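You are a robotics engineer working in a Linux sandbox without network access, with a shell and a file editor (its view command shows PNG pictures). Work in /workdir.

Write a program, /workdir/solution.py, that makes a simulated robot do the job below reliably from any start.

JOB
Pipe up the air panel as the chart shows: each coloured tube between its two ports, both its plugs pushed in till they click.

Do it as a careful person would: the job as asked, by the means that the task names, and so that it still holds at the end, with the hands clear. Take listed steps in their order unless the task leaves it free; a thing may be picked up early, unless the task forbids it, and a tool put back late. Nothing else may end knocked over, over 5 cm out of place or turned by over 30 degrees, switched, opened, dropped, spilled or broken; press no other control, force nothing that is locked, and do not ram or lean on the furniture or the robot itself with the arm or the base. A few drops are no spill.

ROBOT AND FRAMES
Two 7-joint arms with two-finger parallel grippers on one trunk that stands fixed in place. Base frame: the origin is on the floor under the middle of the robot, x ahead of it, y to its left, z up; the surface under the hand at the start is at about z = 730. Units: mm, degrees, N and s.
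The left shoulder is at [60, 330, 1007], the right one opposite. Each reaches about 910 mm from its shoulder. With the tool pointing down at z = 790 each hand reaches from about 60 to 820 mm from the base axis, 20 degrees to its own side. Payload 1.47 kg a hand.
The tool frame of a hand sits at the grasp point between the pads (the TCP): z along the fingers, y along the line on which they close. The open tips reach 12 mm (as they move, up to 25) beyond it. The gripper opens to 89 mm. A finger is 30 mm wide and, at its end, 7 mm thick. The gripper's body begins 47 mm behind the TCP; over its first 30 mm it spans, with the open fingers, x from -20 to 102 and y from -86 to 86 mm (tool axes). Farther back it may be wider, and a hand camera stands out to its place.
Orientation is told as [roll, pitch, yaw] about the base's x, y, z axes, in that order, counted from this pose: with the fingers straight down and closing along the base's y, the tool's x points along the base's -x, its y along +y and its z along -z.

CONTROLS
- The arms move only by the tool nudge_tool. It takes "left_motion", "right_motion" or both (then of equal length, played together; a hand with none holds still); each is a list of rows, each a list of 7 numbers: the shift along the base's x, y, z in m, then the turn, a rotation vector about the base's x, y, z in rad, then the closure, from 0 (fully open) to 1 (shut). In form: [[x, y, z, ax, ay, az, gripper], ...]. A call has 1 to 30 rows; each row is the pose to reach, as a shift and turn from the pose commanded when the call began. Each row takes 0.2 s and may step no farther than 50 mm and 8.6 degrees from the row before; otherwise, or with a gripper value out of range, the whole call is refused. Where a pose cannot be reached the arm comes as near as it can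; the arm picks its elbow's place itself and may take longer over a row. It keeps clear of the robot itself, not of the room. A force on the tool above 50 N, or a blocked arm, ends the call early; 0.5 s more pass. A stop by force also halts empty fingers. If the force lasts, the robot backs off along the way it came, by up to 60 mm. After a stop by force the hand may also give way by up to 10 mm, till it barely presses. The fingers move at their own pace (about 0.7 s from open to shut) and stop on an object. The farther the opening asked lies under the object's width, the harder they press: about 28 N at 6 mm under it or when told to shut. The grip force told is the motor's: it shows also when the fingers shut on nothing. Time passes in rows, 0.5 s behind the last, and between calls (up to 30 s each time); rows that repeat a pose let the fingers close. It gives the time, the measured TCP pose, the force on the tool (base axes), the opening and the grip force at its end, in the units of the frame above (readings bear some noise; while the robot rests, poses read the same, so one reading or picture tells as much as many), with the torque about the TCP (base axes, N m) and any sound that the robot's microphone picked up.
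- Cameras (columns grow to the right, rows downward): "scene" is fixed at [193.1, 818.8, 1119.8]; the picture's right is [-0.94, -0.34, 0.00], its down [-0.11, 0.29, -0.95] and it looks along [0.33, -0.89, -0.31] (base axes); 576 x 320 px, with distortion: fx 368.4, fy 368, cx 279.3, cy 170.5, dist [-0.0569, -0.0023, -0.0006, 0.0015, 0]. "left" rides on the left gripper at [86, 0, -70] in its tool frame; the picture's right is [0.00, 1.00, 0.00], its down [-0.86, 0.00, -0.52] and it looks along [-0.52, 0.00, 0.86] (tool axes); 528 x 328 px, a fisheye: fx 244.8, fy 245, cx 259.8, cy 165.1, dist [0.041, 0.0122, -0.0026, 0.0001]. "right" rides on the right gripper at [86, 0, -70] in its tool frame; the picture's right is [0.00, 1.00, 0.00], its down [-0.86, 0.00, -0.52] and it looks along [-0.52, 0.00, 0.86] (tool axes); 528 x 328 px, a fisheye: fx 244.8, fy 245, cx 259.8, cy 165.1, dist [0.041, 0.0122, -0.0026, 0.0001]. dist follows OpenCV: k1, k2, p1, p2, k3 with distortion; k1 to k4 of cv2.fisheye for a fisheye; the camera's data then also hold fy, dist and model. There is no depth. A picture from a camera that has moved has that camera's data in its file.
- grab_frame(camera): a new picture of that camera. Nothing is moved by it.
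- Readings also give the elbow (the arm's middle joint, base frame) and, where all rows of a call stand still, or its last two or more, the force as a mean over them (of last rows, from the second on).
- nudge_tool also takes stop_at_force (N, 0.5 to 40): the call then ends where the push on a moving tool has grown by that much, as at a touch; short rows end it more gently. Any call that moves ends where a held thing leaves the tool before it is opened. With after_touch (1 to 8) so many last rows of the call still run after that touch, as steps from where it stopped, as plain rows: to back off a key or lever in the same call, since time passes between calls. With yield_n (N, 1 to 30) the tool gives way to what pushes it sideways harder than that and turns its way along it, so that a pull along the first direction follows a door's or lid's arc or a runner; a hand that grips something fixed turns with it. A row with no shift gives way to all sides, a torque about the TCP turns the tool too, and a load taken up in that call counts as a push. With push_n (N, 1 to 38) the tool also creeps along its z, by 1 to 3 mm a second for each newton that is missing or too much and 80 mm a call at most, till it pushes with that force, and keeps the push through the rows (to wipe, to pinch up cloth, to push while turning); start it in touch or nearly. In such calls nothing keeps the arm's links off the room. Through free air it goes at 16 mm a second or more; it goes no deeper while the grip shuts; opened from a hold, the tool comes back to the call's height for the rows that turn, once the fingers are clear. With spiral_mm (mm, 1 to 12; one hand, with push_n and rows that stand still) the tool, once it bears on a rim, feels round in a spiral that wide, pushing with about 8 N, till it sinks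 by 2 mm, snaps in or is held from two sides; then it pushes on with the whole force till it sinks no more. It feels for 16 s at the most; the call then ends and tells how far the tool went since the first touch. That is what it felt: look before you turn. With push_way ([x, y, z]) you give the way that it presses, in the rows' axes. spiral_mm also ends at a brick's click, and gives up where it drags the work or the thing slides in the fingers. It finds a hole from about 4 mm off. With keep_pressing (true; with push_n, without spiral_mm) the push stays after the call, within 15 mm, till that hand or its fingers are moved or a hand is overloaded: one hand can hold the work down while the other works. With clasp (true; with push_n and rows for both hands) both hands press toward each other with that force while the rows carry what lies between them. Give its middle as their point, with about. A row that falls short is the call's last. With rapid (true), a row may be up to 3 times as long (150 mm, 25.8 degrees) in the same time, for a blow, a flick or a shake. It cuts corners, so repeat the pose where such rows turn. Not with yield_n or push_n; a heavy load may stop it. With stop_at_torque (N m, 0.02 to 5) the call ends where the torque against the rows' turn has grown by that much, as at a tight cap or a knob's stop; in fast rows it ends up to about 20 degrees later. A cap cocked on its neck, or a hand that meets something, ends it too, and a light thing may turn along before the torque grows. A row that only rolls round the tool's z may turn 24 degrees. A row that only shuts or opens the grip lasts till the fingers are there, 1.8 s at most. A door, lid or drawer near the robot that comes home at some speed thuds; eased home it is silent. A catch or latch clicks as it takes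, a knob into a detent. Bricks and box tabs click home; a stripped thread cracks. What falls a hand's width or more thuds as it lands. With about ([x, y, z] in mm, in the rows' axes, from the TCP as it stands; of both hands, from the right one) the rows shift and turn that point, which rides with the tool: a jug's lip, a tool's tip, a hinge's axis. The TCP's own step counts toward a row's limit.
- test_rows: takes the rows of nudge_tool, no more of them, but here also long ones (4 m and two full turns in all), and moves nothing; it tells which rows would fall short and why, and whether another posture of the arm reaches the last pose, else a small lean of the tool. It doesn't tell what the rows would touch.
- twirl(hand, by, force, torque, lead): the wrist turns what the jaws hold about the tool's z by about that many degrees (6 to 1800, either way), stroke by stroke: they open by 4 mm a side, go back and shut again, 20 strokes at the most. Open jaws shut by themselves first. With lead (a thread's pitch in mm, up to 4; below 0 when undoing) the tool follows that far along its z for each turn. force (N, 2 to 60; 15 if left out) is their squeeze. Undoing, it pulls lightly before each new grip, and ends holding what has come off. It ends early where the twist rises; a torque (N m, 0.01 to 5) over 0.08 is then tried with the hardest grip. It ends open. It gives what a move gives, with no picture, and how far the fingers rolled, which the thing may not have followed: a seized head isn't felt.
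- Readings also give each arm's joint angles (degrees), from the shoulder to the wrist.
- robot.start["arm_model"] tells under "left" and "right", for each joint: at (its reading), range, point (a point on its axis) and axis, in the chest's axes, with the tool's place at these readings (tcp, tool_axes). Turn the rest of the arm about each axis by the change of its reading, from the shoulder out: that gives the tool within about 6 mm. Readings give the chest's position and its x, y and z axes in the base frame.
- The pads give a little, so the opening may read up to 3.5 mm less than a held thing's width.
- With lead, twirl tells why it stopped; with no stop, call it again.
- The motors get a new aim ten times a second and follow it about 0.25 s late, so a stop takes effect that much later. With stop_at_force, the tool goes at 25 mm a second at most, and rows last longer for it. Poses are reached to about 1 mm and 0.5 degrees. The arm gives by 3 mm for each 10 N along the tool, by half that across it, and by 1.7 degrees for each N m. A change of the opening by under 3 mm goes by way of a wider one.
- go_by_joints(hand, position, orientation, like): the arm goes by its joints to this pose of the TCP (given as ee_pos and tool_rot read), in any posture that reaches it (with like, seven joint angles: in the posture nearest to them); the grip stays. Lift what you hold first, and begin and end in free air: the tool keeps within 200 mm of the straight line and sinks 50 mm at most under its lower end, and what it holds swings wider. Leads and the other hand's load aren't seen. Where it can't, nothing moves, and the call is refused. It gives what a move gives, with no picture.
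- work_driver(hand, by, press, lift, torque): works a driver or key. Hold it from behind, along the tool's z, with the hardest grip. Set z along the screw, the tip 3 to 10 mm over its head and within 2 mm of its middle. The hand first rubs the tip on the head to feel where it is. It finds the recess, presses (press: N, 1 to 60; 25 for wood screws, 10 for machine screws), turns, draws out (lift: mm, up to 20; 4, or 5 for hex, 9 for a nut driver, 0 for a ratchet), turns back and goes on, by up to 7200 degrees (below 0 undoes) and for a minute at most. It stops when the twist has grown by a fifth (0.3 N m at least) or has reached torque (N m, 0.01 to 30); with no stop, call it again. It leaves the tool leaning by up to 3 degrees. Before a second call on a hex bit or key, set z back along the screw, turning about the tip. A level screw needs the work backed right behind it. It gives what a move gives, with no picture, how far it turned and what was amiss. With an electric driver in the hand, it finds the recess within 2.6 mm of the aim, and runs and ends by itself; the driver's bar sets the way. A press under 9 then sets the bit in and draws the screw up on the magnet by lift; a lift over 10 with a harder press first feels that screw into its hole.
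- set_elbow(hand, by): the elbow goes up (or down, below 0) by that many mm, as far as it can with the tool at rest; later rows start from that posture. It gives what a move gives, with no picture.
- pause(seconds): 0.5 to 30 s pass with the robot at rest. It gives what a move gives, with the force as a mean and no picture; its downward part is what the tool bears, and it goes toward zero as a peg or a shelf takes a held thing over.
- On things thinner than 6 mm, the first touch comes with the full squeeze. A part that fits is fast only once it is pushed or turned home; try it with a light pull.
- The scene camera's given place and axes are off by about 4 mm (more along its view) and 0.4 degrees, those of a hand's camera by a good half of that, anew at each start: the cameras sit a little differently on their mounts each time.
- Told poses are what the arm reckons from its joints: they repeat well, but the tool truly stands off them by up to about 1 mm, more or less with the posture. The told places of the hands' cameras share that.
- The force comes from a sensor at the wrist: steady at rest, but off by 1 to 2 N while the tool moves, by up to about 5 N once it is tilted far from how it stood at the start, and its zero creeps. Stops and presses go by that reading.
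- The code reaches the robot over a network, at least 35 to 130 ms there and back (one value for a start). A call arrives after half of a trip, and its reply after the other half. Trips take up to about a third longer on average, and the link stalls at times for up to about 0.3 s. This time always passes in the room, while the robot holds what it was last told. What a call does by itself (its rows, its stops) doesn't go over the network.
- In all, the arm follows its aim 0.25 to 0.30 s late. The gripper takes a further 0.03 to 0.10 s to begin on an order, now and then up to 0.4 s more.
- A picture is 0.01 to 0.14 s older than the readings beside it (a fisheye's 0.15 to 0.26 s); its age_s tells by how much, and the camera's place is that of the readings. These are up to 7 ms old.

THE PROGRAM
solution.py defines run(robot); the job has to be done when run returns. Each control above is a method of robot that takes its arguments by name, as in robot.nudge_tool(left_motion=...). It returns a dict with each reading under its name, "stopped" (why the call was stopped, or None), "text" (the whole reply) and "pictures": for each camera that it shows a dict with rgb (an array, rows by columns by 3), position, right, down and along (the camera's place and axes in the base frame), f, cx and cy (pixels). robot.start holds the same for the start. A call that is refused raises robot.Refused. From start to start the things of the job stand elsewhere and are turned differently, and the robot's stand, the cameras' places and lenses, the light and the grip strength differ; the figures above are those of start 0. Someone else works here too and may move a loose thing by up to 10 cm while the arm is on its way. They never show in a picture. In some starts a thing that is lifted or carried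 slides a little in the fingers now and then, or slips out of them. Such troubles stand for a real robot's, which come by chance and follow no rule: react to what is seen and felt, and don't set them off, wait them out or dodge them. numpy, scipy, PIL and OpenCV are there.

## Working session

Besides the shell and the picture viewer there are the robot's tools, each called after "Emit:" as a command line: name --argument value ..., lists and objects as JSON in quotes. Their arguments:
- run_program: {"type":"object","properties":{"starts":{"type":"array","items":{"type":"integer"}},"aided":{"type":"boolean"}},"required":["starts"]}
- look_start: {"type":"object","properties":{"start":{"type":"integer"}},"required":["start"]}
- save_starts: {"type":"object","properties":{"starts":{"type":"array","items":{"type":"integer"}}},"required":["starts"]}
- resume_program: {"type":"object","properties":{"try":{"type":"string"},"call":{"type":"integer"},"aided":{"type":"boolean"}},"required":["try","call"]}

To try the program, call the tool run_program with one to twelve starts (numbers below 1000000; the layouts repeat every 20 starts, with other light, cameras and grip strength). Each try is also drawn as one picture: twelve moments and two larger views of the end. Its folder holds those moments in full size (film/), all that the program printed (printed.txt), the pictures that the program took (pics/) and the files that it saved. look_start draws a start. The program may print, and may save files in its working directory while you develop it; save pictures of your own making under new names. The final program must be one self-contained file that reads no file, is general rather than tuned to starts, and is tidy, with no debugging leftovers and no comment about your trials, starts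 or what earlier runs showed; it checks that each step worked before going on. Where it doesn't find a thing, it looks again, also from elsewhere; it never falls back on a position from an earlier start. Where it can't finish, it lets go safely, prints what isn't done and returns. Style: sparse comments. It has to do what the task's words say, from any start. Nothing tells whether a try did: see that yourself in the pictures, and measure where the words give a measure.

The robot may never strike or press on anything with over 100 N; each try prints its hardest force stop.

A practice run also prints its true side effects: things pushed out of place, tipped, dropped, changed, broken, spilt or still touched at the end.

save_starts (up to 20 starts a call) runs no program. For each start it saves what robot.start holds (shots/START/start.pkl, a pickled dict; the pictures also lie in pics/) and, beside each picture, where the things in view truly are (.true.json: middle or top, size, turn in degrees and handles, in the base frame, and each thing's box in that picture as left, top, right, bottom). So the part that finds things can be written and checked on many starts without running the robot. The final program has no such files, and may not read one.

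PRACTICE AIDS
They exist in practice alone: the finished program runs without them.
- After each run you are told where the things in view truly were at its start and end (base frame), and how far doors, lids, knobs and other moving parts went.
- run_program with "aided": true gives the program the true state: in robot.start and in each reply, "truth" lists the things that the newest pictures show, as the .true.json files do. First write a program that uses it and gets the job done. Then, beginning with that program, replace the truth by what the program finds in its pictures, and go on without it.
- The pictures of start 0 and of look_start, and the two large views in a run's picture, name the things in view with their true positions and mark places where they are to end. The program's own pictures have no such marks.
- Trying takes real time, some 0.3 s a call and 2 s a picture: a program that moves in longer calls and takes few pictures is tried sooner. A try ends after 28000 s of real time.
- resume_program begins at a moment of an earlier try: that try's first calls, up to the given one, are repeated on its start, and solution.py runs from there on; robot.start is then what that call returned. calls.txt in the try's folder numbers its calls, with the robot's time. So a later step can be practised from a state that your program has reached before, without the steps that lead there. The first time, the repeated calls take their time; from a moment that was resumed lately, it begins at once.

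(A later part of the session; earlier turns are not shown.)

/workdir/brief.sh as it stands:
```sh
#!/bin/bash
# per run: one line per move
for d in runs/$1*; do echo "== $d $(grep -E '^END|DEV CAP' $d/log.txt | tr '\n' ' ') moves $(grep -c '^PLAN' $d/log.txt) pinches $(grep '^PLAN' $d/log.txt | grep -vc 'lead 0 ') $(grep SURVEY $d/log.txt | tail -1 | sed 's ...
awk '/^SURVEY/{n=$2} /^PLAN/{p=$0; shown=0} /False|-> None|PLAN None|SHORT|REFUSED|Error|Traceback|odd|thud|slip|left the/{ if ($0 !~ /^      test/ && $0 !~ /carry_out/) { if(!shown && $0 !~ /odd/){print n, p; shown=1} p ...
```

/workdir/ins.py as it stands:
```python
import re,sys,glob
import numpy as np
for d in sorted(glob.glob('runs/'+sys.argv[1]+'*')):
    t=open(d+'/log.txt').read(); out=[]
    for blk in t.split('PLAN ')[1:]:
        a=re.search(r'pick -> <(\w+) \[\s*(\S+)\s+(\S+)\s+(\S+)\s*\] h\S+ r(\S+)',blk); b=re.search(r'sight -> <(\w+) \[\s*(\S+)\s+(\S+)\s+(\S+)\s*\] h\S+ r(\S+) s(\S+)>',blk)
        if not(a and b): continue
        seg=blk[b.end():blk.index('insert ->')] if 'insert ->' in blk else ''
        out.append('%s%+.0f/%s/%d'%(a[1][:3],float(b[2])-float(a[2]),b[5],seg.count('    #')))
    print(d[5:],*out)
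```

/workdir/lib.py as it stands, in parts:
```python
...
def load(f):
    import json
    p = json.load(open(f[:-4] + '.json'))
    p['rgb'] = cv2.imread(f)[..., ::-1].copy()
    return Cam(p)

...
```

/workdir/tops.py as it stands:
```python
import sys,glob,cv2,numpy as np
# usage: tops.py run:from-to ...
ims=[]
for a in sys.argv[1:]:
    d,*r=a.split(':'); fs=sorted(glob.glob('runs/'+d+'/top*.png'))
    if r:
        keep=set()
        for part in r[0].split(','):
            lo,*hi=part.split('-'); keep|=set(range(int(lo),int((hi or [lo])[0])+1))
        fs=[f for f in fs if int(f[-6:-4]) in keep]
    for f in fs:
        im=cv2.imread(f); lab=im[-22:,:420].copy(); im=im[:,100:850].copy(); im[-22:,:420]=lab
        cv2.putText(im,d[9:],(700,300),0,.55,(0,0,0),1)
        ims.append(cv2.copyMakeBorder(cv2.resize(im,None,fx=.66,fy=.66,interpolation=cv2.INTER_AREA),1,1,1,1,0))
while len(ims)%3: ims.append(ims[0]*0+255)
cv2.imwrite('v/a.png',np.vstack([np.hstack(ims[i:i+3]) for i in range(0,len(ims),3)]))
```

```bash
cd /workdir && ./brief.sh 014 && python ins.py 014 | tail -40; ls runs/014_start29
```

```text
== runs/014_start20 END real 1560 s  moves 10 pinches 0  [0, 1, 2, 3, 4, 5, 6, 7, 8, 9]
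   6   odd <blue [ 633.4 -287.4  790.5] h-41 r1 s0.48> 
   8   odd <blue [503.7 123.  738. ] h-35 r-10 s0.80> 
9 PLAN right green y52 lead 0 port 9 at [568.  94.] to [ 580. -321.] land [504. -61.] h0
   9     #282 t=589 r [587.9, 60.7, 901.4] [0.0, 10.6, 47.2] F [0.8, 0.4, 0.0] w 88.5 j [20, 75, -175]   SHORT
== runs/014_start23 END real 1640 s  moves 11 pinches 1  [0, 1, 2, 3, 4, 5, 6, 7, 8, 9]
   4   odd <green [ 451.4 -363.3  737.6] h-36 r-8 s0.87> 
   4   odd <blue [ 582.8 -222.9  789.8] h43 r6 s0.49> 
   5   odd <green [ 451.1 -363.4  736.8] h-37 r-7 s0.85> 
   5   odd <blue [ 582.8 -221.8  789.9] h44 r8 s0.49> 
   6   odd <green [ 452.2 -363.5  736.7] h-36 r-8 s0.89> 
   7   odd <blue [ 586.3 -232.6  784.9] h79 r2 s0.45> 
   8   odd <blue [ 581.5 -285.9  791.9] h-45 r8 s0.48> 
   9   odd <blue [ 582.3 -285.8  790.6] h-42 r6 s0.48> 
== runs/014_start24 END real 1679 s  moves 12 pinches 2  [0, 1, 2, 3, 4, 5, 6, 7, 8, 9]
   5   odd <blue [ 575.1 -182.5  797.2] h73 r-9 s0.43> 
   6   odd <blue [ 581.5 -237.5  792.1] h-43 r4 s0.47> 
   6   odd <blue [ 583.2 -182.1  787.9] h76 r-1 s0.47> 
   7   odd <blue [ 582.  -237.6  790.8] h-42 r3 s0.48> 
   8   odd <blue [ 587.8 -236.1  778.7] h-77 r21 s0.40> 
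   9   odd <blue [ 582.3 -173.1  790.8] h45 r9 s0.49> 
   9   odd <blue [ 588.  -236.1  779.3] h-76 r21 s0.41> 
9 PLAN None
   9 PLAN None
   10   odd <blue [ 584.8 -236.6  786.9] h-62 r-4 s0.47> 
== runs/014_start26 END real 1465 s  moves 10 pinches 0  [0, 1, 2, 3, 4, 5, 6, 7, 8, 9]
== runs/014_start27 END real 1547 s  moves 10 pinches 0  [0, 1, 2, 3, 4, 5, 6, 7, 8, 9]
9 PLAN left red y-62 lead 0 port 1 at [ 463. -194.] to [479. 295.] land [404.   5.] h0
   9     #272 t=584 l [494.7, -168.2, 900.1] [0.2, 10.2, -57.2] F [0.1, 0.5, 0.5] w 88.9 j [37, 83, -176]   SHORT
== runs/014_start29 END real 1550 s  moves 11 pinches 1  [0, 1, 2, 3, 4, 5, 6, 7, 8, 9]
== runs/014_start30 END real 1575 s  moves 11 pinches 1  [0, 1, 2, 3, 4, 5, 6, 7, 8, 9]
1 PLAN left yellow y-26 lead 0 port 4 at [438. 465.] to [481. 150.] land [344. 255.] h0
   1     #29 t=48 l [503.8, 500.3, 893.5] [-0.1, 12.0, -26.1] F [0.2, 0.5, -0.4] w 88.7 j [-75, 115, -175]   SHORT
4 PLAN left black y-36 lead 0 port 8 at [ 411. -217.] to [481. -40.]
   4     #118 t=264 l [479.0, -178.3, 899.1] [0.0, 11.3, -34.2] F [0.0, -0.1, 0.2] w 88.7 j [39, 55, -154]   SHORT
014_start20 bla+0/2/3 bla-0/2/3 yel+1/0/3 yel+2/1/3 red+0/-0/3 red+1/0/3 blu+1/3/3 blu+0/1/3 gre+1/-1/3 gre+0/-1/3
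014_start23 bla-0/3/3 bla+1/3/3 gre+2/0/3 yel+0/1/3 yel+1/1/3 gre+2/-5/4 red+2/0/3 red+0/1/3 blu+0/-1/3 blu+1/-1/3
014_start24 bla-1/2/3 bla-1/3/3 gre+1/-1/3 gre+0/-1/3 yel+1/-1/3 yel+0/1/3 red+1/0/3 red+0/0/3 blu+0/0/3 blu+1/-1/3
014_start26 bla+0/2/3 bla+0/3/3 gre+2/-1/3 gre+1/-1/3 yel+2/0/3 yel-1/1/12 blu-0/0/3 blu+1/-0/3 red+2/1/3 red+2/0/3
014_start27 yel+1/1/3 yel-1/1/13 blu+2/-0/3 blu+1/1/3 bla-1/3/3 bla-1/3/4 gre+0/0/3 gre+1/-0/3 red+2/1/3 red+2/1/3
014_start29 bla-2/3/3 bla-2/3/3 yel-1/1/12 yel-1/0/12 blu+0/-1/3 blu-1/-2/3 red-1/-0/3 red-0/-1/3 gre+1/2/3 gre-2/-0/3
014_start30 yel+1/0/3 yel+1/1/3 bla+0/3/3 bla+0/1/9 blu+0/0/3 blu+1/-0/3 red+1/-0/3 red+1/0/3 gre+1/-0/3 gre+1/-1/3
calls.txt
film
film.png
log.txt
pics
printed.txt
rec.pkl
solution.py
top01.png
top02.png
top03.png
top04.png
top05.png
top06.png
top07.png
top08.png
top09.png
top10.png
top11.png
top12.png
```

View /workdir/runs/014_start29/film.png

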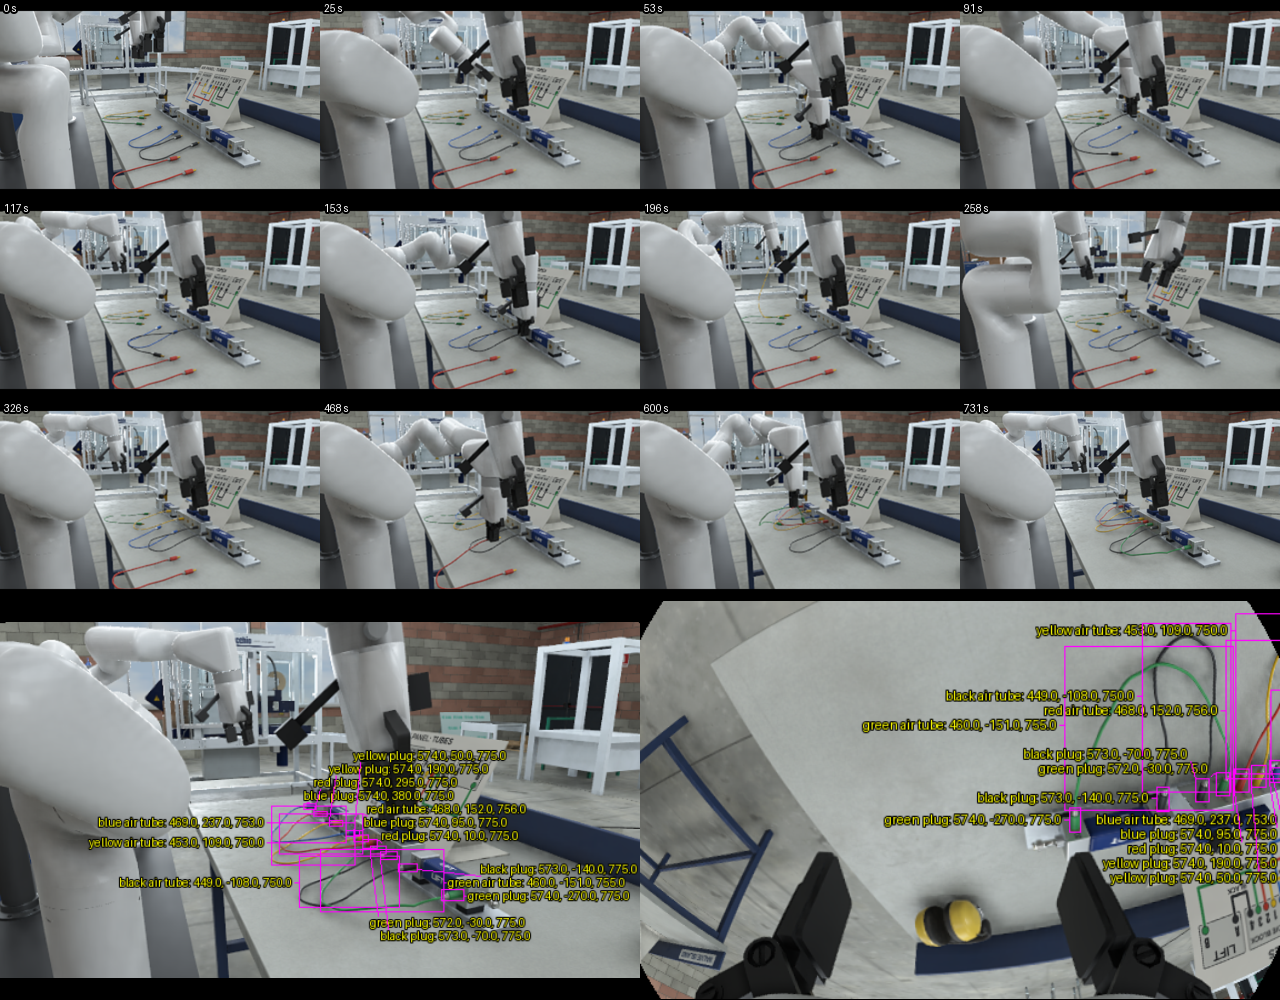

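```bash
cd /workdir && grep -n -A45 'PLAN right green' runs/014_start29/log.txt | cut -c1-170 | tail -75
```

```text
260:PLAN right green y-12 lead 0 port 9 at [419.   8.] to [ 528. -273.] land [434. -12.] h-0
261-    #296 t=624 r [449.8, -60.3, 847.2] [0.1, 12.1, -12.5] F [0.2, -0.3, -0.4] w 88.9 j [-105, 132, -155]   
262-    #298 t=625 r [418.5, 8.9, 832.1] [-0.1, -0.1, -12.2] F [0.3, -0.5, -0.2] w 88.9 j [-91, 132, -140]   
263-  look_closely -> <green [425.    9.2 737.2] h-12 r-0 s0.93> 
264-    #300 t=626 r [419.7, 9.4, 819.1] [-0.1, -0.1, -12.2] F [0.5, -0.5, -0.1] w 22.4 j [-92, 134, -141]   
265-    #301 t=630 r [418.4, 10.6, 757.7] [0.3, -0.2, -12.7] F [0.4, -0.2, -0.1] w 22.4 j [-97, 140, -147]   
266-    #302 t=631 r [419.0, 11.5, 757.8] [0.3, -0.2, -12.7] F [0.4, 0.0, 0.4] w 12.9 j [-97, 140, -147]   
267-  pick -> <green [  6.3  -0.  -20.6] h0 r-0 s0.00> 
268-    #303 t=635 r [418.7, 10.7, 827.7] [-0.2, -0.1, -12.6] F [0.4, -0.2, -0.5] w 12.9 j [-91, 133, -140]   
269-    #304 t=640 r [419.2, 12.2, 920.7] [0.2, 0.2, 21.5] F [0.4, -0.1, -0.6] w 12.9 j [-90, 131, -165]   
270-    #305 t=645 r [418.7, 11.3, 1041.4] [-0.5, -13.5, 22.0] F [0.3, -0.2, -0.5] w 12.9 j [-87, 136, -147]   
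271-    #306 t=650 r [419.0, 11.7, 1150.2] [0.2, -29.4, 21.8] F [0.3, -0.4, -0.7] w 12.9 j [-88, 145, -136]   
272-    #307 t=655 r [419.2, 11.3, 1256.8] [-0.4, -44.9, 22.2] F [0.4, -0.4, -0.8] w 12.9 j [-92, 153, -132]   
273-    #308 t=659 r [484.5, -12.5, 1256.8] [0.4, -44.9, -0.6] F [0.4, -0.4, -0.7] w 12.9 j [-94, 149, -118]   
274-    #309 t=666 r [456.0, -185.3, 898.2] [0.1, -5.4, -0.8] F [0.3, 0.0, -0.3] w 12.9 j [-90, 113, -138]   
275-    #310 t=668 r [528.0, -272.8, 817.3] [-0.1, 0.1, -0.4] F [0.2, -0.1, -0.5] w 12.9 j [-51, 60, -149]   
276-    #311 t=670 r [528.2, -272.6, 796.1] [-0.1, 0.1, -0.4] F [0.3, -0.2, -0.4] w 12.9 j [-48, 56, -146]   
277-  carry -> True 
278-  sight -> <green [  6.9   0.4 -20.4] h0 r2 s0.94> [ 582.6 -271.8  776.4] [-86.4   1.7  70. ] 
279-    #313 t=671 r [546.9, -271.8, 796.1] [-0.1, 0.1, -0.4] F [0.2, -0.2, -0.4] w 12.9 j [-45, 54, -146]   
280-    #314 t=672 r [546.8, -271.8, 796.2] [-0.1, 0.1, -0.4] F [0.3, -0.1, -0.4] w 12.9 j [-45, 54, -146]   
281-    #315 t=676 r [565.9, -271.2, 795.1] [0.0, 0.8, -0.5] F [-0.6, 0.3, -0.3] w 12.9 j [-42, 52, -147] snap stopped in row 14 (right hand): the force on the tool chang
282-  insert -> True 
283-    #316 t=677 r [565.8, -271.2, 795.1] [0.0, 0.8, -0.5] F [0.2, 0.1, -0.2] w 23.6 j [-42, 52, -147]   
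284-    #317 t=679 r [565.8, -271.0, 880.7] [0.0, 0.8, -0.5] F [0.3, -0.2, -0.3] w 23.6 j [-49, 61, -153]   
285-    #318 t=680 r [462.5, -270.9, 940.3] [0.0, -0.1, 0.1] F [0.3, -0.2, -0.3] w 88.5 j [-103, 117, -152]   
286-  carry_out -> True 
287-SURVEY 11 call 325 views 4 seated [0, 1, 2, 3, 4, 5, 7, 8, 9]
288-  tangle {}
289-PLAN left green y42 lead 0 port 6 at [424. -18.] to [530. -33.]
290-    #327 t=693 l [417.6, 56.5, 847.6] [-0.1, 12.0, 42.5] F [0.4, 0.0, 0.5] w 88.9 j [-33, 68, -96]   
291-    #329 t=694 l [423.7, -17.8, 831.7] [0.2, -0.1, 42.6] F [0.4, 0.3, 0.4] w 88.9 j [-5, 52, -73]   
292-  look_closely -> <green [430.3 -12.4 737.2] h42 r0 s0.92> 
293-    #331 t=695 l [426.1, -16.1, 819.3] [-0.1, -0.2, 42.6] F [0.2, 0.3, 0.6] w 21.7 j [-4, 51, -72]   
294-    #332 t=698 l [425.6, -16.5, 758.1] [0.0, -0.2, 42.2] F [0.1, 0.2, 0.4] w 21.7 j [1, 43, -68]   
295-    #333 t=700 l [425.8, -16.4, 757.6] [-0.3, 0.3, 42.2] F [0.4, 0.2, 0.8] w 12.5 j [0, 43, -68]   
296-  pick -> <green [  6.1   0.  -20.3] h0 r0 s0.00> 
297-    #334 t=703 l [425.3, -16.8, 818.8] [0.3, 0.0, 42.2] F [0.4, 0.1, 0.4] w 12.5 j [-4, 50, -73]   
298-    #335 t=705 l [447.0, -19.2, 818.4] [-0.1, 0.3, 33.7] F [0.2, 0.1, 0.4] w 12.5 j [-4, 50, -82]   
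299-    #336 t=707 l [494.6, -29.6, 819.2] [0.1, 0.1, 8.1] F [0.0, 0.1, 0.2] w 12.9 j [-3, 51, -108]   
300-    #337 t=710 l [530.0, -32.7, 818.0] [0.0, 0.0, -0.4] F [0.2, 0.1, 0.5] w 12.9 j [-1, 50, -119]   
301-    #338 t=711 l [529.7, -33.6, 796.0] [0.0, 0.0, -0.9] F [-0.1, -0.3, 1.1] w 12.9 j [-1, 49, -118]   
302-  carry -> True 
303-  sight -> <green [  4.6   0.1 -20.6] h0 r-0 s0.93> [584.  -32.2 775.4] [-85.7  -0.5  69.1] 
304-    #340 t=713 l [551.3, -31.8, 796.0] [0.0, 0.0, -0.3] F [0.5, -0.1, 0.4] w 12.9 j [0, 48, -119]   
305-    #341 t=714 l [550.0, -32.4, 795.7] [0.0, 0.0, -0.3] F [0.1, 0.0, 0.2] w 12.9 j [0, 49, -119]   
```

```bash
cd /workdir && python tops.py 014_start24:1-13 && grep -E '^PLAN|SURVEY|tangle' runs/014_start24/log.txt | cut -c1-150
```

```text
SURVEY 1 call 24 views 4 seated []
  tangle {'blue': [0, 0], 'black': [1, 1]}
PLAN left black y-9 lead 0 port 7 at [534. -13.] to [530. -71.] land [ 474. -161.] h-0
SURVEY 2 call 55 views 4 seated [7]
  tangle {'blue': [1, 1], 'black': [0, 0]}
PLAN left black y9 lead 0 port 8 at [ 472. -148.] to [ 530. -141.]
SURVEY 3 call 82 views 4 seated [7, 8]
  tangle {}
PLAN right green y-26 lead 0 port 9 at [458. 132.] to [ 530. -271.] land [414.   4.] h-0
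SURVEY 4 call 113 views 4 seated [7, 8, 9]
  tangle {'red': [1, 1], 'green': [0, 0], 'blue': [1, 1]}
PLAN left green y57 lead 0 port 6 at [407.   4.] to [530. -31.]
SURVEY 5 call 146 views 8 seated [6, 7, 8, 9]
  tangle {'red': [0, 0], 'blue': [1, 1]}
PLAN left yellow y-28 lead 0 port 4 at [461. 304.] to [530.  49.] land [474. 184.] h-0
SURVEY 6 call 189 views 12 seated [4, 6, 7, 8, 9]
  tangle {}
PLAN left yellow y20 lead 0 port 2 at [466. 192.] to [530. 189.]
SURVEY 7 call 228 views 12 seated [2, 4, 6, 7, 8, 9]
  tangle {}
PLAN right red y-11 lead 0 port 5 at [ 479. -315.] to [530.   9.] land [434. 259.] h40
SURVEY 8 call 265 views 8 seated [2, 4, 5, 6, 7, 8, 9]
  tangle {}
PLAN left red y50 lead 0 port 1 at [438. 246.] to [530. 294.]
SURVEY 9 call 298 views 8 seated [1, 2, 4, 5, 6, 7, 8, 9]
  tangle {}
PLAN None
SURVEY 10 call 317 views 12 seated [1, 2, 4, 5, 6, 7, 8, 9]
  tangle {}
PLAN left blue y-17 lead 87 port None at [349. -39.] to [303.   4.] land [414.   4.] h-0
SURVEY 11 call 336 views 4 seated [1, 2, 4, 5, 6, 7, 8, 9]
  tangle {}
PLAN left blue y-4 lead 0 port 0 at [407.   3.] to [530. 379.] land [354. 229.] h-0
SURVEY 12 call 368 views 4 seated [0, 1, 2, 4, 5, 6, 7, 8, 9]
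  tangle {}
PLAN right blue y-79 lead 0 port 3 at [355. 203.] to [530.  94.]
SURVEY 13 call 395 views 4 seated [0, 1, 2, 3, 4, 5, 6, 7, 8, 9]
  tangle {}
```

View /workdir/v/a.png

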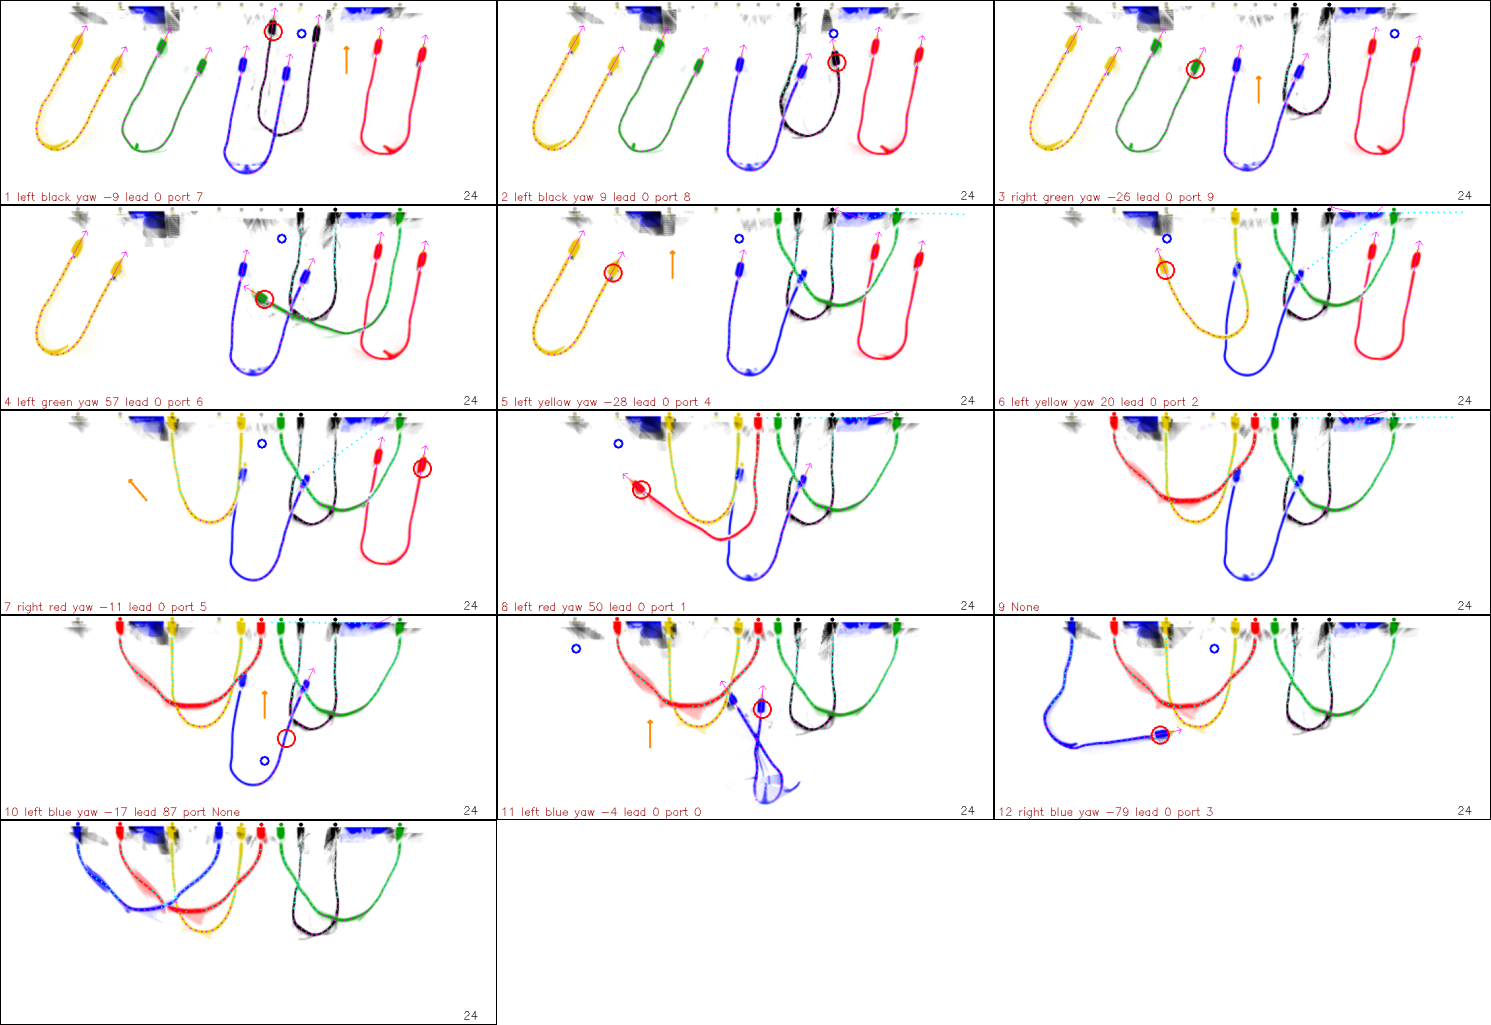

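```bash
cd /workdir && sed -n '303,315p' runs/014_start29/log.txt | cut -c1-190; cat devlib.py; cat ins.py; cat ed.py
```

```text
  sight -> <green [  4.6   0.1 -20.6] h0 r-0 s0.93> [584.  -32.2 775.4] [-85.7  -0.5  69.1] 
    #340 t=713 l [551.3, -31.8, 796.0] [0.0, 0.0, -0.3] F [0.5, -0.1, 0.4] w 12.9 j [0, 48, -119]   
    #341 t=714 l [550.0, -32.4, 795.7] [0.0, 0.0, -0.3] F [0.1, 0.0, 0.2] w 12.9 j [0, 49, -119]   
    #342 t=717 l [565.9, -31.2, 795.8] [0.2, -0.1, 0.0] F [3.2, -0.3, -0.6] w 12.9 j [1, 48, -121] snap stopped in row 11 (left hand): the force on the tool changed by as muc 
  insert -> True 
    #343 t=718 l [563.9, -32.6, 795.9] [-0.2, 0.1, -0.5] F [0.2, -0.3, 0.5] w 23.6 j [0, 48, -121]   
    #344 t=720 l [563.2, -32.8, 881.0] [0.1, 0.0, -0.6] F [-0.1, -0.1, 0.3] w 23.6 j [0, 52, -124]   
    #345 t=722 l [464.1, -31.2, 940.5] [0.1, -0.3, 0.2] F [0.1, -0.1, 0.3] w 88.5 j [-10, 62, -119]   
  carry_out -> True 
SURVEY 12 call 352 views 4 seated [0, 1, 2, 3, 4, 5, 6, 7, 8, 9]
  tangle {}
END real 1550 s
import json,glob,pickle,sys,time
ns={}
for f in sorted(glob.glob('/workdir/src/[a-y]_*.py')): exec(compile(open(f).read(),f,'exec'),globals())
np.set_printoptions(precision=2,suppress=True,linewidth=170)
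def loadv(f,hand,tcp):
    p=json.load(open(f[:-4]+'.json')); p['rgb']=cv2.imread(f)[...,::-1].copy(); v=View(p,hand,tcp); v.file=f; return v
def truth0(s):
    T={}
    for c in ('scene','left','right'):
        for t in json.load(open(f'/workdir/shots/{s%20}/pics/000_{c}.true.json'))['things']:
            if 'plug' in t['name']: T[(t['name'].split()[0],tuple(t['centre']))]=t['yaw']+90
    return [(k[0],np.array(k[1]),y) for k,y in T.items()]
class Dummy: start={}
def startup7(d):
    meta=pickle.load(open(d+'/views.pkl','rb')); fs=sorted(f for f in glob.glob(d+'/pics/*.png') if 'scene' not in f)
    vs=[loadv(f,m['hand'],m['tcp']) for f,m in zip(fs,meta)]
    rig=Rig(Dummy); rig.calibrate(vs[:10]); p=find_panel(vs[:6]); p,rig.mounts=adjust(p,vs[:10],rig.mounts)
    for v in vs: rig.prepare(v)
    return rig,p,vs
BGR={'red':(0,0,255),'blue':(255,0,0),'green':(0,160,0),'yellow':(0,200,230),'black':(0,0,0)}
def top(sv,plugs=(),paths=(),z=2):
    im=np.full((*sv.line.shape[1:],3),255,np.float32)
    for k,c in enumerate(COLOURS):
        a=.7*ramp(sv.line[k],.15,.7)[...,None]; im=im*(1-a)+a*np.array(BGR[c])
    im=cv2.resize(im.astype(np.uint8),None,fx=z,fy=z,interpolation=cv2.INTER_LINEAR)
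    px=lambda p:(int((p[1]-sv.low[1])/sv.CELL*z+z/2),int((p[0]-sv.low[0])/sv.CELL*z+z/2))
    for P in paths:
        for p in P[::3]: cv2.circle(im,px(p),1,(255,0,255) if p[2]<sv.panel.table+12 else (255,200,0),-1)
    for p in plugs:
        cv2.arrowedLine(im,px(p.at(-24)),px(p.at(34)),(255,0,255),1,tipLength=.15)
    for k in range(10): cv2.circle(im,px(sv.panel.port(k)-3*sv.panel.inward),3,(0,100,200),-1)
    return im[::-1,::-1].copy()
import re,os
WIRING={'blue':(0,3),'red':(1,5),'yellow':(2,4),'green':(6,9),'black':(7,8)}
def replay(d):
    """rig, panel, {survey no: (views, seated)} of a recorded run"""
    d='/workdir/runs/'+d
    R=pickle.load(open(d+'/rec.pkl','rb')); fs=sorted(f for f in glob.glob(d+'/pics/*.png') if 'scene' not in f)
    V={}; last=None; it=iter(fs[2:])
    for i,(n,s) in enumerate(R):
        if s=='refused': continue
        if n=='grab_frame':
            h=list(s['pictures'])[0]
            if h=='scene': continue
            f=next(it); assert h in f
            V[i+1]=(f,h,last[h+'_ee_pos'])
        elif 'left_ee_pos' in s: last=s
    vs=[loadv(*V[k]) for k in sorted(V)[:8]]
    v0=[loadv(f,h,[0,0,0]) for f,h in zip(fs[:2],HANDS)]
    for v in v0: v.tcp=v.pos-MOUNT@v.tool
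    vs=v0+vs
    rig=Rig(Dummy); rig.calibrate(vs); p=find_panel(vs[:6]); p,rig.mounts=adjust(p,vs,rig.mounts)
    S={}
    for m in re.finditer(r'SURVEY (\d+) call (\d+) views (\d+) seated (\[.*?\])',open(d+'/log.txt').read()):
        ks=[k for k in sorted(V) if k<=int(m[2])][-int(m[3]):]
        S[int(m[1])]=([V[k] for k in ks],eval(m[4]))
    return rig,p,S
def survey_of(rig,p,entry):
    vs=[rig.prepare(loadv(*a)) for a in entry[0]]; c=p.origin[:2]
    return Survey(vs,p,c+[-400,-640],c+[10,620])
def seat(p,c,k): return Plug(c,p.port(k)-12*p.inward,p.yaw)
import re,sys,glob
import numpy as np
for d in sorted(glob.glob('runs/'+sys.argv[1]+'*')):
    t=open(d+'/log.txt').read(); out=[]
    for blk in t.split('PLAN ')[1:]:
        a=re.search(r'pick -> <(\w+) \[\s*(\S+)\s+(\S+)\s+(\S+)\s*\] h\S+ r(\S+)',blk); b=re.search(r'sight -> <(\w+) \[\s*(\S+)\s+(\S+)\s+(\S+)\s*\] h\S+ r(\S+) s(\S+)>',blk)
        if not(a and b): continue
        seg=blk[b.end():blk.index('insert ->')] if 'insert ->' in blk else ''
        out.append('%s%+.0f/%s/%d'%(a[1][:3],float(b[2])-float(a[2]),b[5],seg.count('    #')))
    print(d[5:],*out)
import re
class F:
    def __init__(s,p): s.p=p; s.s=open(p).read()
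    def __enter__(s): return s
    def __exit__(s,t,*a):
        if t is None: open(s.p,'w').write(s.s)
    def rep(s,a,b,cnt=1):
        assert s.s.count(a)>=1,a
        s.s=s.s.replace(a,b,cnt)
    def span(s,name):
        m=re.search(r'^    def %s\(.*?(?=\n    def |\n    @|\n    # ----|\n\n[^ \n]|\Z)'%name,s.s,re.S|re.M); assert m,name
        return m.start(),m.end()
    def fn(s,name,new):
        a,b=s.span(name); s.s=s.s[:a]+(new.strip('\n')+'\n' if new else '')+s.s[b+(0 if new else 1):]
    def before(s,name,new):
        a,b=s.span(name); s.s=s.s[:a]+new.strip('\n')+'\n\n'+s.s[a:]
```

```bash
cd /workdir && grep -h 'snap' runs/014_*/log.txt | awk '{print $4,$5,$6,$7,$8,$9,$10,$11,$12,$13}' | head -80; grep -c snap runs/014_*/log.txt
```

```text
[616.5, -189.6, 794.4] [0.0, 0.6, -0.1] F [-0.3, 0.5, -1.0]
[617.1, -119.6, 795.2] [-0.4, 0.4, -0.3] F [-0.3, 0.2, -0.6]
[617.4, 0.0, 794.9] [0.2, 0.7, 0.0] F [-0.5, 0.3, -0.1]
[618.1, 140.0, 794.5] [0.0, 0.4, 0.0] F [-0.5, 0.7, -0.1]
[616.3, -39.5, 794.8] [-0.4, 0.8, -0.1] F [0.0, 0.0, -0.7]
[617.2, 245.1, 795.1] [-0.1, 0.9, 0.1] F [-1.1, 0.1, -0.7]
[618.0, 330.0, 793.5] [0.3, 2.1, -0.2] F [-0.4, 0.4, 0.1]
[617.5, 45.0, 793.5] [0.1, 0.6, 0.1] F [-2.3, 2.3, 0.4]
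[616.7, -319.8, 794.4] [-0.1, 0.4, 0.1] F [-1.1, 0.1, -0.7]
[617.5, -80.1, 795.5] [0.5, 0.5, 0.1] F [-0.8, 0.2, -1.1]
[568.7, -119.9, 794.7] [-0.3, 1.0, 0.0] F [-0.5, -0.2, 0.2]
[567.8, -190.2, 794.6] [-0.3, 1.1, 0.1] F [-1.1, 0.0, -0.3]
[568.1, -80.0, 794.6] [-0.4, 0.7, 0.0] F [-13.6, -4.5, 2.1]
[565.7, -0.4, 794.2] [0.2, 0.0, 0.0] F [5.0, -1.4, -2.7]
[565.6, 139.8, 793.7] [0.4, 0.3, 0.0] F [5.4, -1.0, -2.6]
[566.7, -320.5, 794.4] [-0.1, -1.8, -0.2] F [-1.0, -0.4, -2.7]
[568.0, -40.1, 793.9] [-0.2, 0.8, -0.3] F [-13.5, -3.8, 2.4]
[567.5, 244.5, 794.8] [0.4, 0.7, -0.1] F [-0.3, -0.3, 0.1]
[567.6, 329.9, 794.8] [0.2, 0.4, -0.3] F [0.5, -0.1, -1.0]
[568.5, 45.0, 794.8] [-0.4, 0.8, 0.0] F [-1.0, -0.8, 0.4]
[566.8, -70.3, 794.6] [0.3, 0.2, 0.4] F [-0.4, 0.5, 0.2]
[567.1, -140.3, 794.9] [0.3, 0.5, 0.4] F [-1.3, 0.4, -0.4]
[567.6, -270.9, 796.1] [-0.3, 0.4, 0.1] F [-1.7, 0.1, 0.1]
[567.8, -30.1, 794.9] [0.1, 0.6, 0.2] F [-0.5, 0.0, 0.1]
[566.9, 50.0, 794.0] [0.1, 0.8, 0.0] F [-0.8, 0.8, 0.5]
[567.4, 189.8, 794.6] [0.1, 0.3, 0.0] F [-0.5, 0.5, 0.4]
[567.5, 9.7, 794.9] [-0.2, 0.7, -0.1] F [-1.0, -0.6, 0.0]
[567.8, 294.6, 794.2] [0.2, 0.9, 0.2] F [-0.6, 0.5, -0.1]
[567.1, 379.8, 794.2] [0.2, 0.3, -0.2] F [-1.0, 1.2, 0.0]
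[567.2, 94.5, 794.6] [-0.1, 0.9, 0.1] F [-0.9, 0.2, -0.8]
[617.1, -190.3, 793.4] [0.0, 0.8, 0.3] F [-0.7, 0.0, -0.1]
[616.8, -120.1, 793.9] [-0.2, 0.2, 0.1] F [-1.3, -0.5, -0.4]
[616.3, -320.2, 794.3] [-0.4, 0.6, 0.0] F [-1.2, -0.5, 0.1]
[617.1, -80.4, 794.8] [0.4, 0.9, 0.3] F [-1.3, 0.4, -0.7]
[617.5, -0.1, 793.4] [0.4, 0.6, -0.1] F [-1.8, 0.4, -1.0]
[617.8, 139.8, 796.3] [0.4, 4.1, -0.1] F [-0.7, 0.0, -1.1]
[617.3, 44.6, 795.9] [0.6, 0.2, -0.1] F [-0.4, 0.3, -0.9]
[618.2, 330.2, 794.3] [0.1, 0.3, -0.2] F [-1.8, -0.3, -0.4]
[616.9, -40.1, 793.5] [-0.1, 1.0, 0.0] F [-0.7, 0.1, -0.3]
[617.2, 244.6, 794.0] [0.4, 0.4, 0.0] F [-0.9, 0.1, -0.8]
[517.4, 51.2, 793.3] [0.3, 0.6, 0.3] F [-0.6, 0.2, -0.5]
[518.4, 190.4, 797.1] [0.4, 4.4, 0.4] F [-0.1, -0.3, -0.8]
[517.3, 95.5, 794.9] [0.2, 0.7, -0.1] F [-13.9, 3.3, 2.5]
[517.0, 380.0, 794.5] [-0.1, 0.6, 0.0] F [0.0, 0.1, 0.2]
[517.0, -69.5, 794.0] [0.2, 0.8, 0.1] F [-0.8, 0.0, 0.1]
[517.2, -139.6, 794.0] [-0.5, 1.2, 0.3] F [-0.6, -1.0, 0.5]
[516.7, -29.8, 794.2] [-0.2, 0.6, 0.6] F [-1.1, -0.6, 0.3]
[516.7, -269.5, 793.9] [-0.3, 0.5, 0.3] F [-1.5, -0.5, -0.1]
[518.2, 295.0, 794.4] [0.2, 0.7, -0.4] F [-0.8, 0.3, 0.5]
[517.1, 10.5, 793.9] [0.4, 0.7, -0.2] F [-0.8, 1.0, 0.2]
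[566.0, -71.5, 796.8] [0.1, 0.3, -0.3] F [4.5, -1.2, -1.5]
[564.0, -140.8, 794.7] [0.1, 0.1, -0.4] F [4.0, -2.7, -1.4]
[568.5, 189.3, 796.7] [0.8, 2.6, -0.8] F [0.4, -0.2, -1.3]
[567.9, 48.6, 795.5] [1.2, 2.2, -0.2] F [-1.8, 1.0, 0.7]
[566.1, 94.1, 795.2] [0.0, 0.2, -0.2] F [-0.5, -0.1, 0.0]
[567.3, 379.2, 795.7] [0.1, 0.1, -0.6] F [-0.7, 0.7, 0.3]
[568.0, 294.1, 795.1] [0.3, 0.3, -0.4] F [-0.4, 0.0, 0.1]
[566.7, 8.8, 795.9] [0.6, 0.1, -0.5] F [-0.5, -0.1, -0.5]
[565.9, -271.2, 795.1] [0.0, 0.8, -0.5] F [-0.6, 0.3, -0.3]
[565.9, -31.2, 795.8] [0.2, -0.1, 0.0] F [3.2, -0.3, -0.6]
[516.9, 150.1, 794.4] [0.0, 0.4, 0.1] F [-0.5, -0.1, 0.0]
[517.1, 289.9, 794.4] [0.1, 0.3, 0.0] F [-0.1, 0.1, 0.1]
[516.7, 30.5, 795.1] [-0.4, 0.8, 0.2] F [-0.1, 0.1, -0.5]
[517.5, -39.9, 794.6] [0.5, 1.0, -0.1] F [-0.6, 1.0, -1.0]
[517.6, 479.9, 794.0] [0.0, 0.9, -0.3] F [-0.7, 0.1, -0.3]
[517.0, 194.9, 794.4] [0.5, 0.3, 0.0] F [-0.9, 0.5, -0.6]
[517.4, 395.1, 794.3] [0.0, 0.7, 0.0] F [-0.8, 0.9, -0.2]
[518.4, 110.4, 794.9] [0.1, 0.8, 0.0] F [-0.7, 0.4, -0.3]
[514.9, -169.8, 793.5] [-0.1, -0.1, 0.5] F [5.0, -1.9, -3.2]
[516.8, 70.1, 793.8] [0.3, 0.4, 0.1] F [-0.6, 0.8, -0.1]
runs/014_start20/log.txt:10
runs/014_start23/log.txt:10
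runs/014_start24/log.txt:10
runs/014_start26/log.txt:10
runs/014_start27/log.txt:10
runs/014_start29/log.txt:10
runs/014_start30/log.txt:10
```

```bash
cd /workdir && grep -h -B1 -A3 -E 'F \[(-13|5\.|4\.).*snap' runs/014_*/log.txt | cut -c1-175 | head -60; grep -h 'snap' runs/013_*/log.txt | awk '{print $11}' | tr -d '[,' | sort -n | tr '\n' ' '; python - <<'E'
import pickle
R=pickle.load(open('/workdir/runs/014_start29/rec.pkl','rb'))
for i in (341,314): print(R[i][1]['text'][:900])
E
```

```text
    #102 t=246 r [549.1, -80.2, 796.1] [-0.1, 0.0, -0.1] F [-0.2, 0.0, 0.0] w 12.9 j [-32, 82, -111]   
    #103 t=250 r [568.1, -80.0, 794.6] [-0.4, 0.7, 0.0] F [-13.6, -4.5, 2.1] w 12.9 j [-29, 80, -114] snap  
  insert -> True 
    #104 t=252 r [568.0, -80.0, 794.6] [-0.4, 0.7, 0.0] F [-0.3, 0.2, 0.2] w 24.4 j [-29, 80, -114]   
    #105 t=254 r [574.5, -80.0, 880.9] [0.5, 0.2, -0.3] F [0.2, -0.5, -0.5] w 24.4 j [-30, 87, -117]   
--
    #140 t=335 l [548.4, -0.4, 794.5] [0.1, 0.1, -0.3] F [0.3, -0.1, -0.1] w 12.9 j [-8, 55, -118]   
    #141 t=338 l [565.7, -0.4, 794.2] [0.2, 0.0, 0.0] F [5.0, -1.4, -2.7] w 12.9 j [-7, 54, -119] snap stopped in row 11 (left hand): the force on the tool changed by as muc 
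  insert -> True 
    #142 t=340 l [565.7, -0.5, 794.2] [0.2, 0.0, 0.1] F [0.0, 0.1, -0.1] w 24.4 j [-7, 54, -119]   
    #143 t=342 l [562.4, -0.7, 879.9] [-0.3, 0.0, 0.1] F [0.4, -0.4, 0.0] w 24.4 j [-9, 59, -122]   
--
    #173 t=389 l [548.5, 138.7, 794.4] [0.1, 0.5, -0.2] F [0.2, -0.5, 0.1] w 12.9 j [-34, 63, -125]   
    #174 t=392 l [565.6, 139.8, 793.7] [0.4, 0.3, 0.0] F [5.4, -1.0, -2.6] w 12.9 j [-32, 62, -126] snap stopped in row 12 (left hand): the force on the tool changed by as muc
  insert -> True 
    #175 t=394 l [565.6, 139.7, 793.6] [0.4, 0.3, 0.0] F [-0.1, -0.2, -0.1] w 24.4 j [-32, 62, -126]   
    #176 t=396 l [563.4, 138.9, 880.5] [-0.1, 0.2, 0.0] F [0.0, 0.1, 0.0] w 24.4 j [-37, 70, -131]   
--
    #256 t=567 r [548.8, -39.9, 795.1] [0.0, 0.0, -0.3] F [-0.4, -0.7, 0.1] w 12.9 j [-120, 147, -165]   
    #257 t=570 r [568.0, -40.1, 793.9] [-0.2, 0.8, -0.3] F [-13.5, -3.8, 2.4] w 12.9 j [-123, 147, -166] snap  
  insert -> True 
    #258 t=572 r [567.9, -40.2, 793.9] [-0.2, 0.8, -0.3] F [-0.9, -0.6, 0.2] w 24.4 j [-123, 147, -166]   
    #259 t=574 r [574.2, -40.3, 881.1] [0.0, -0.2, -0.3] F [-0.5, -0.6, 0.4] w 24.4 j [-120, 142, -164]   
--
    #112 t=248 l [498.8, 95.4, 796.7] [0.0, 0.3, 0.1] F [-0.1, 0.0, -0.2] w 12.9 j [-38, 77, -110]   
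    #113 t=251 l [517.3, 95.5, 794.9] [0.2, 0.7, -0.1] F [-13.9, 3.3, 2.5] w 12.9 j [-35, 75, -113] snap  
  insert -> True 
    #114 t=253 l [517.3, 95.5, 794.9] [0.1, 0.7, 0.0] F [-0.1, 0.1, -0.1] w 23.6 j [-35, 75, -113]   
    #115 t=255 l [524.6, 94.8, 880.6] [-0.2, 0.1, 0.0] F [0.0, 0.3, 0.2] w 23.6 j [-38, 84, -116]   
--
    #44 t=97 l [551.7, -71.4, 796.3] [0.1, 0.3, -0.4] F [0.0, 0.0, -0.1] w 12.9 j [-112, 140, -160]   
    #45 t=100 l [566.0, -71.5, 796.8] [0.1, 0.3, -0.3] F [4.5, -1.2, -1.5] w 12.9 j [-115, 140, -160] snap stopped in row 10 (left hand): the force on the tool changed by as m
  insert -> True 
    #46 t=102 l [566.0, -71.5, 796.8] [0.1, 0.3, -0.2] F [0.1, 0.0, 0.1] w 23.6 j [-115, 140, -160]   
    #47 t=104 l [563.8, -71.7, 880.0] [-0.3, 0.5, -0.3] F [0.2, -0.1, 0.1] w 23.6 j [-114, 137, -158]   
--
    #71 t=150 l [549.1, -140.6, 794.2] [0.1, 0.2, -0.6] F [0.0, 0.1, -0.2] w 12.9 j [15, 54, -115]   
    #72 t=153 l [564.0, -140.8, 794.7] [0.1, 0.1, -0.4] F [4.0, -2.7, -1.4] w 12.9 j [18, 53, -118] snap stopped in row 11 (left hand): the force on the tool changed by as muc
  insert -> True 
    #73 t=155 l [564.0, -140.8, 794.7] [0.1, 0.1, -0.4] F [-0.2, 0.0, 0.1] w 24.3 j [18, 53, -118]   
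    #74 t=156 l [561.7, -141.0, 880.4] [-0.3, 0.3, -0.5] F [0.0, -0.1, 0.2] w 24.3 j [19, 54, -120]   
--
    #305 t=672 l [498.5, -170.5, 794.7] [0.1, 0.2, 0.3] F [0.2, 0.4, -0.1] w 12.7 j [-107, 140, -148]   
    #306 t=674 l [514.9, -169.8, 793.5] [-0.1, -0.1, 0.5] F [5.0, -1.9, -3.2] w 12.7 j [-109, 140, -148] snap stopped in row 12 (left hand): the force on the tool changed by a
  insert -> True 
    #307 t=676 l [514.9, -169.8, 793.5] [0.1, -0.1, 0.5] F [0.0, 0.5, -0.3] w 24.3 j [-109, 140, -148]   
    #308 t=678 l [512.7, -170.0, 880.2] [0.1, -0.1, 0.5] F [0.2, -0.1, 0.0] w 24.3 j [-109, 137, -146]   
-2.2 -1.8 -1.8 -1.6 -1.5 -1.4 -1.4 -1.3 -1.3 -1.3 -1.3 -1.3 -1.2 -1.2 -1.2 -1.2 -1.1 -1.1 -1.1 -1.1 -1.0 -1.0 -1.0 -1.0 -0.9 -0.9 -0.8 -0.8 -0.8 -0.8 -0.8 -0.7 -0.7 -0.7 -0.7 -0.7 -0.7 -0.7 -0.7 -0.7 -0.6 -0.6 -0.6 -0.6 -0.5 -0.5 -0.5 -0.5 -0.5 -0.5 -0.4 -0.4 -0.4 -0.4 -0.3 -0.3 -0.3 -0.3 -0.3 -0.2 -0.2 -0.2 -0.2 -0.2 -0.2 -0.2 -0.1 -0.1 -0.1 0.0 0.2 0.5 0.7 0.8 0.9 1.0 3.2 4.3 5.2 5.5 time: 716.7
left_ee_pos: [565.9, -31.2, 795.8]
left_tool_rot: [0.2, -0.1, 0.0]
left_wrist_force: [3.2, -0.3, -0.6]
left_wrist_torque: [0.05, -0.04, 0.01]
left_width: 12.9
left_grip_force: 27.5
left_joint angles: [1.0, 52.2, 48.0, 86.0, -42.4, 61.1, -121.0]
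left_elbow: [311.9, 287.0, 1159.2]
right_ee_pos: [370.6, -379.7, 980.1]
right_tool_rot: [-0.3, -10.1, -15.1]
right_wrist_force: [0.2, -0.1, -0.3]
right_wrist_torque: [0.02, 0.03, 0.01]
right_width: 88.5
right_grip_force: 0.1
right_joint angles: [-134.5, 56.4, 138.7, 149.1, -40.9, 73.8, -137.9]
right_elbow: [-71.0, -513.0, 1201.8]
left joints allow a turn about the tool's z of: [60.0, -340.0]
chest position: [-0.0, -0.1, 1006.9]
chest axes: [[1.0, 0.0, -0.0001], [0.0, 1.0, 0.0], [0.0001, 0.0, 1.0]]
heard: snap
stopped in row 11 (left hand): the force on the tool changed by as much as was asked; the commanded pose now lies on the row's l
time: 675.5
left_ee_pos: [370.1, 379.9, 979.7]
left_tool_rot: [0.1, -10.1, 15.2]
left_wrist_force: [-0.1, 0.1, 0.4]
left_wrist_torque: [0.0, -0.02, 0.01]
left_width: 88.9
left_grip_force: 0.1
left_joint angles: [-125.1, 63.9, 134.3, 148.0, -47.7, 81.0, -131.5]
left_elbow: [-51.0, 553.9, 1169.0]
right_ee_pos: [565.9, -271.2, 795.1]
right_tool_rot: [0.0, 0.8, -0.5]
right_wrist_force: [-0.6, 0.3, -0.3]
right_wrist_torque: [0.02, 0.11, 0.0]
right_width: 12.9
right_grip_force: 27.9
right_joint angles: [-42.3, 35.0, 52.7, 116.2, -37.6, 48.3, -147.2]
right_elbow: [232.0, -429.9, 1228.9]
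right joints allow a turn about the tool's z of: [360.0, -40.0]
chest position: [-0.1, -0.1, 1006.9]
chest axes: [[1.0, 0.0, 0.0], [0.0, 1.0, 0.0], [0.0, 0.0, 1.0]]
heard: snap
stopped in row 14 (right hand): the force on the tool changed by as much as was asked; the commanded pose now lies on the row's line, as
```

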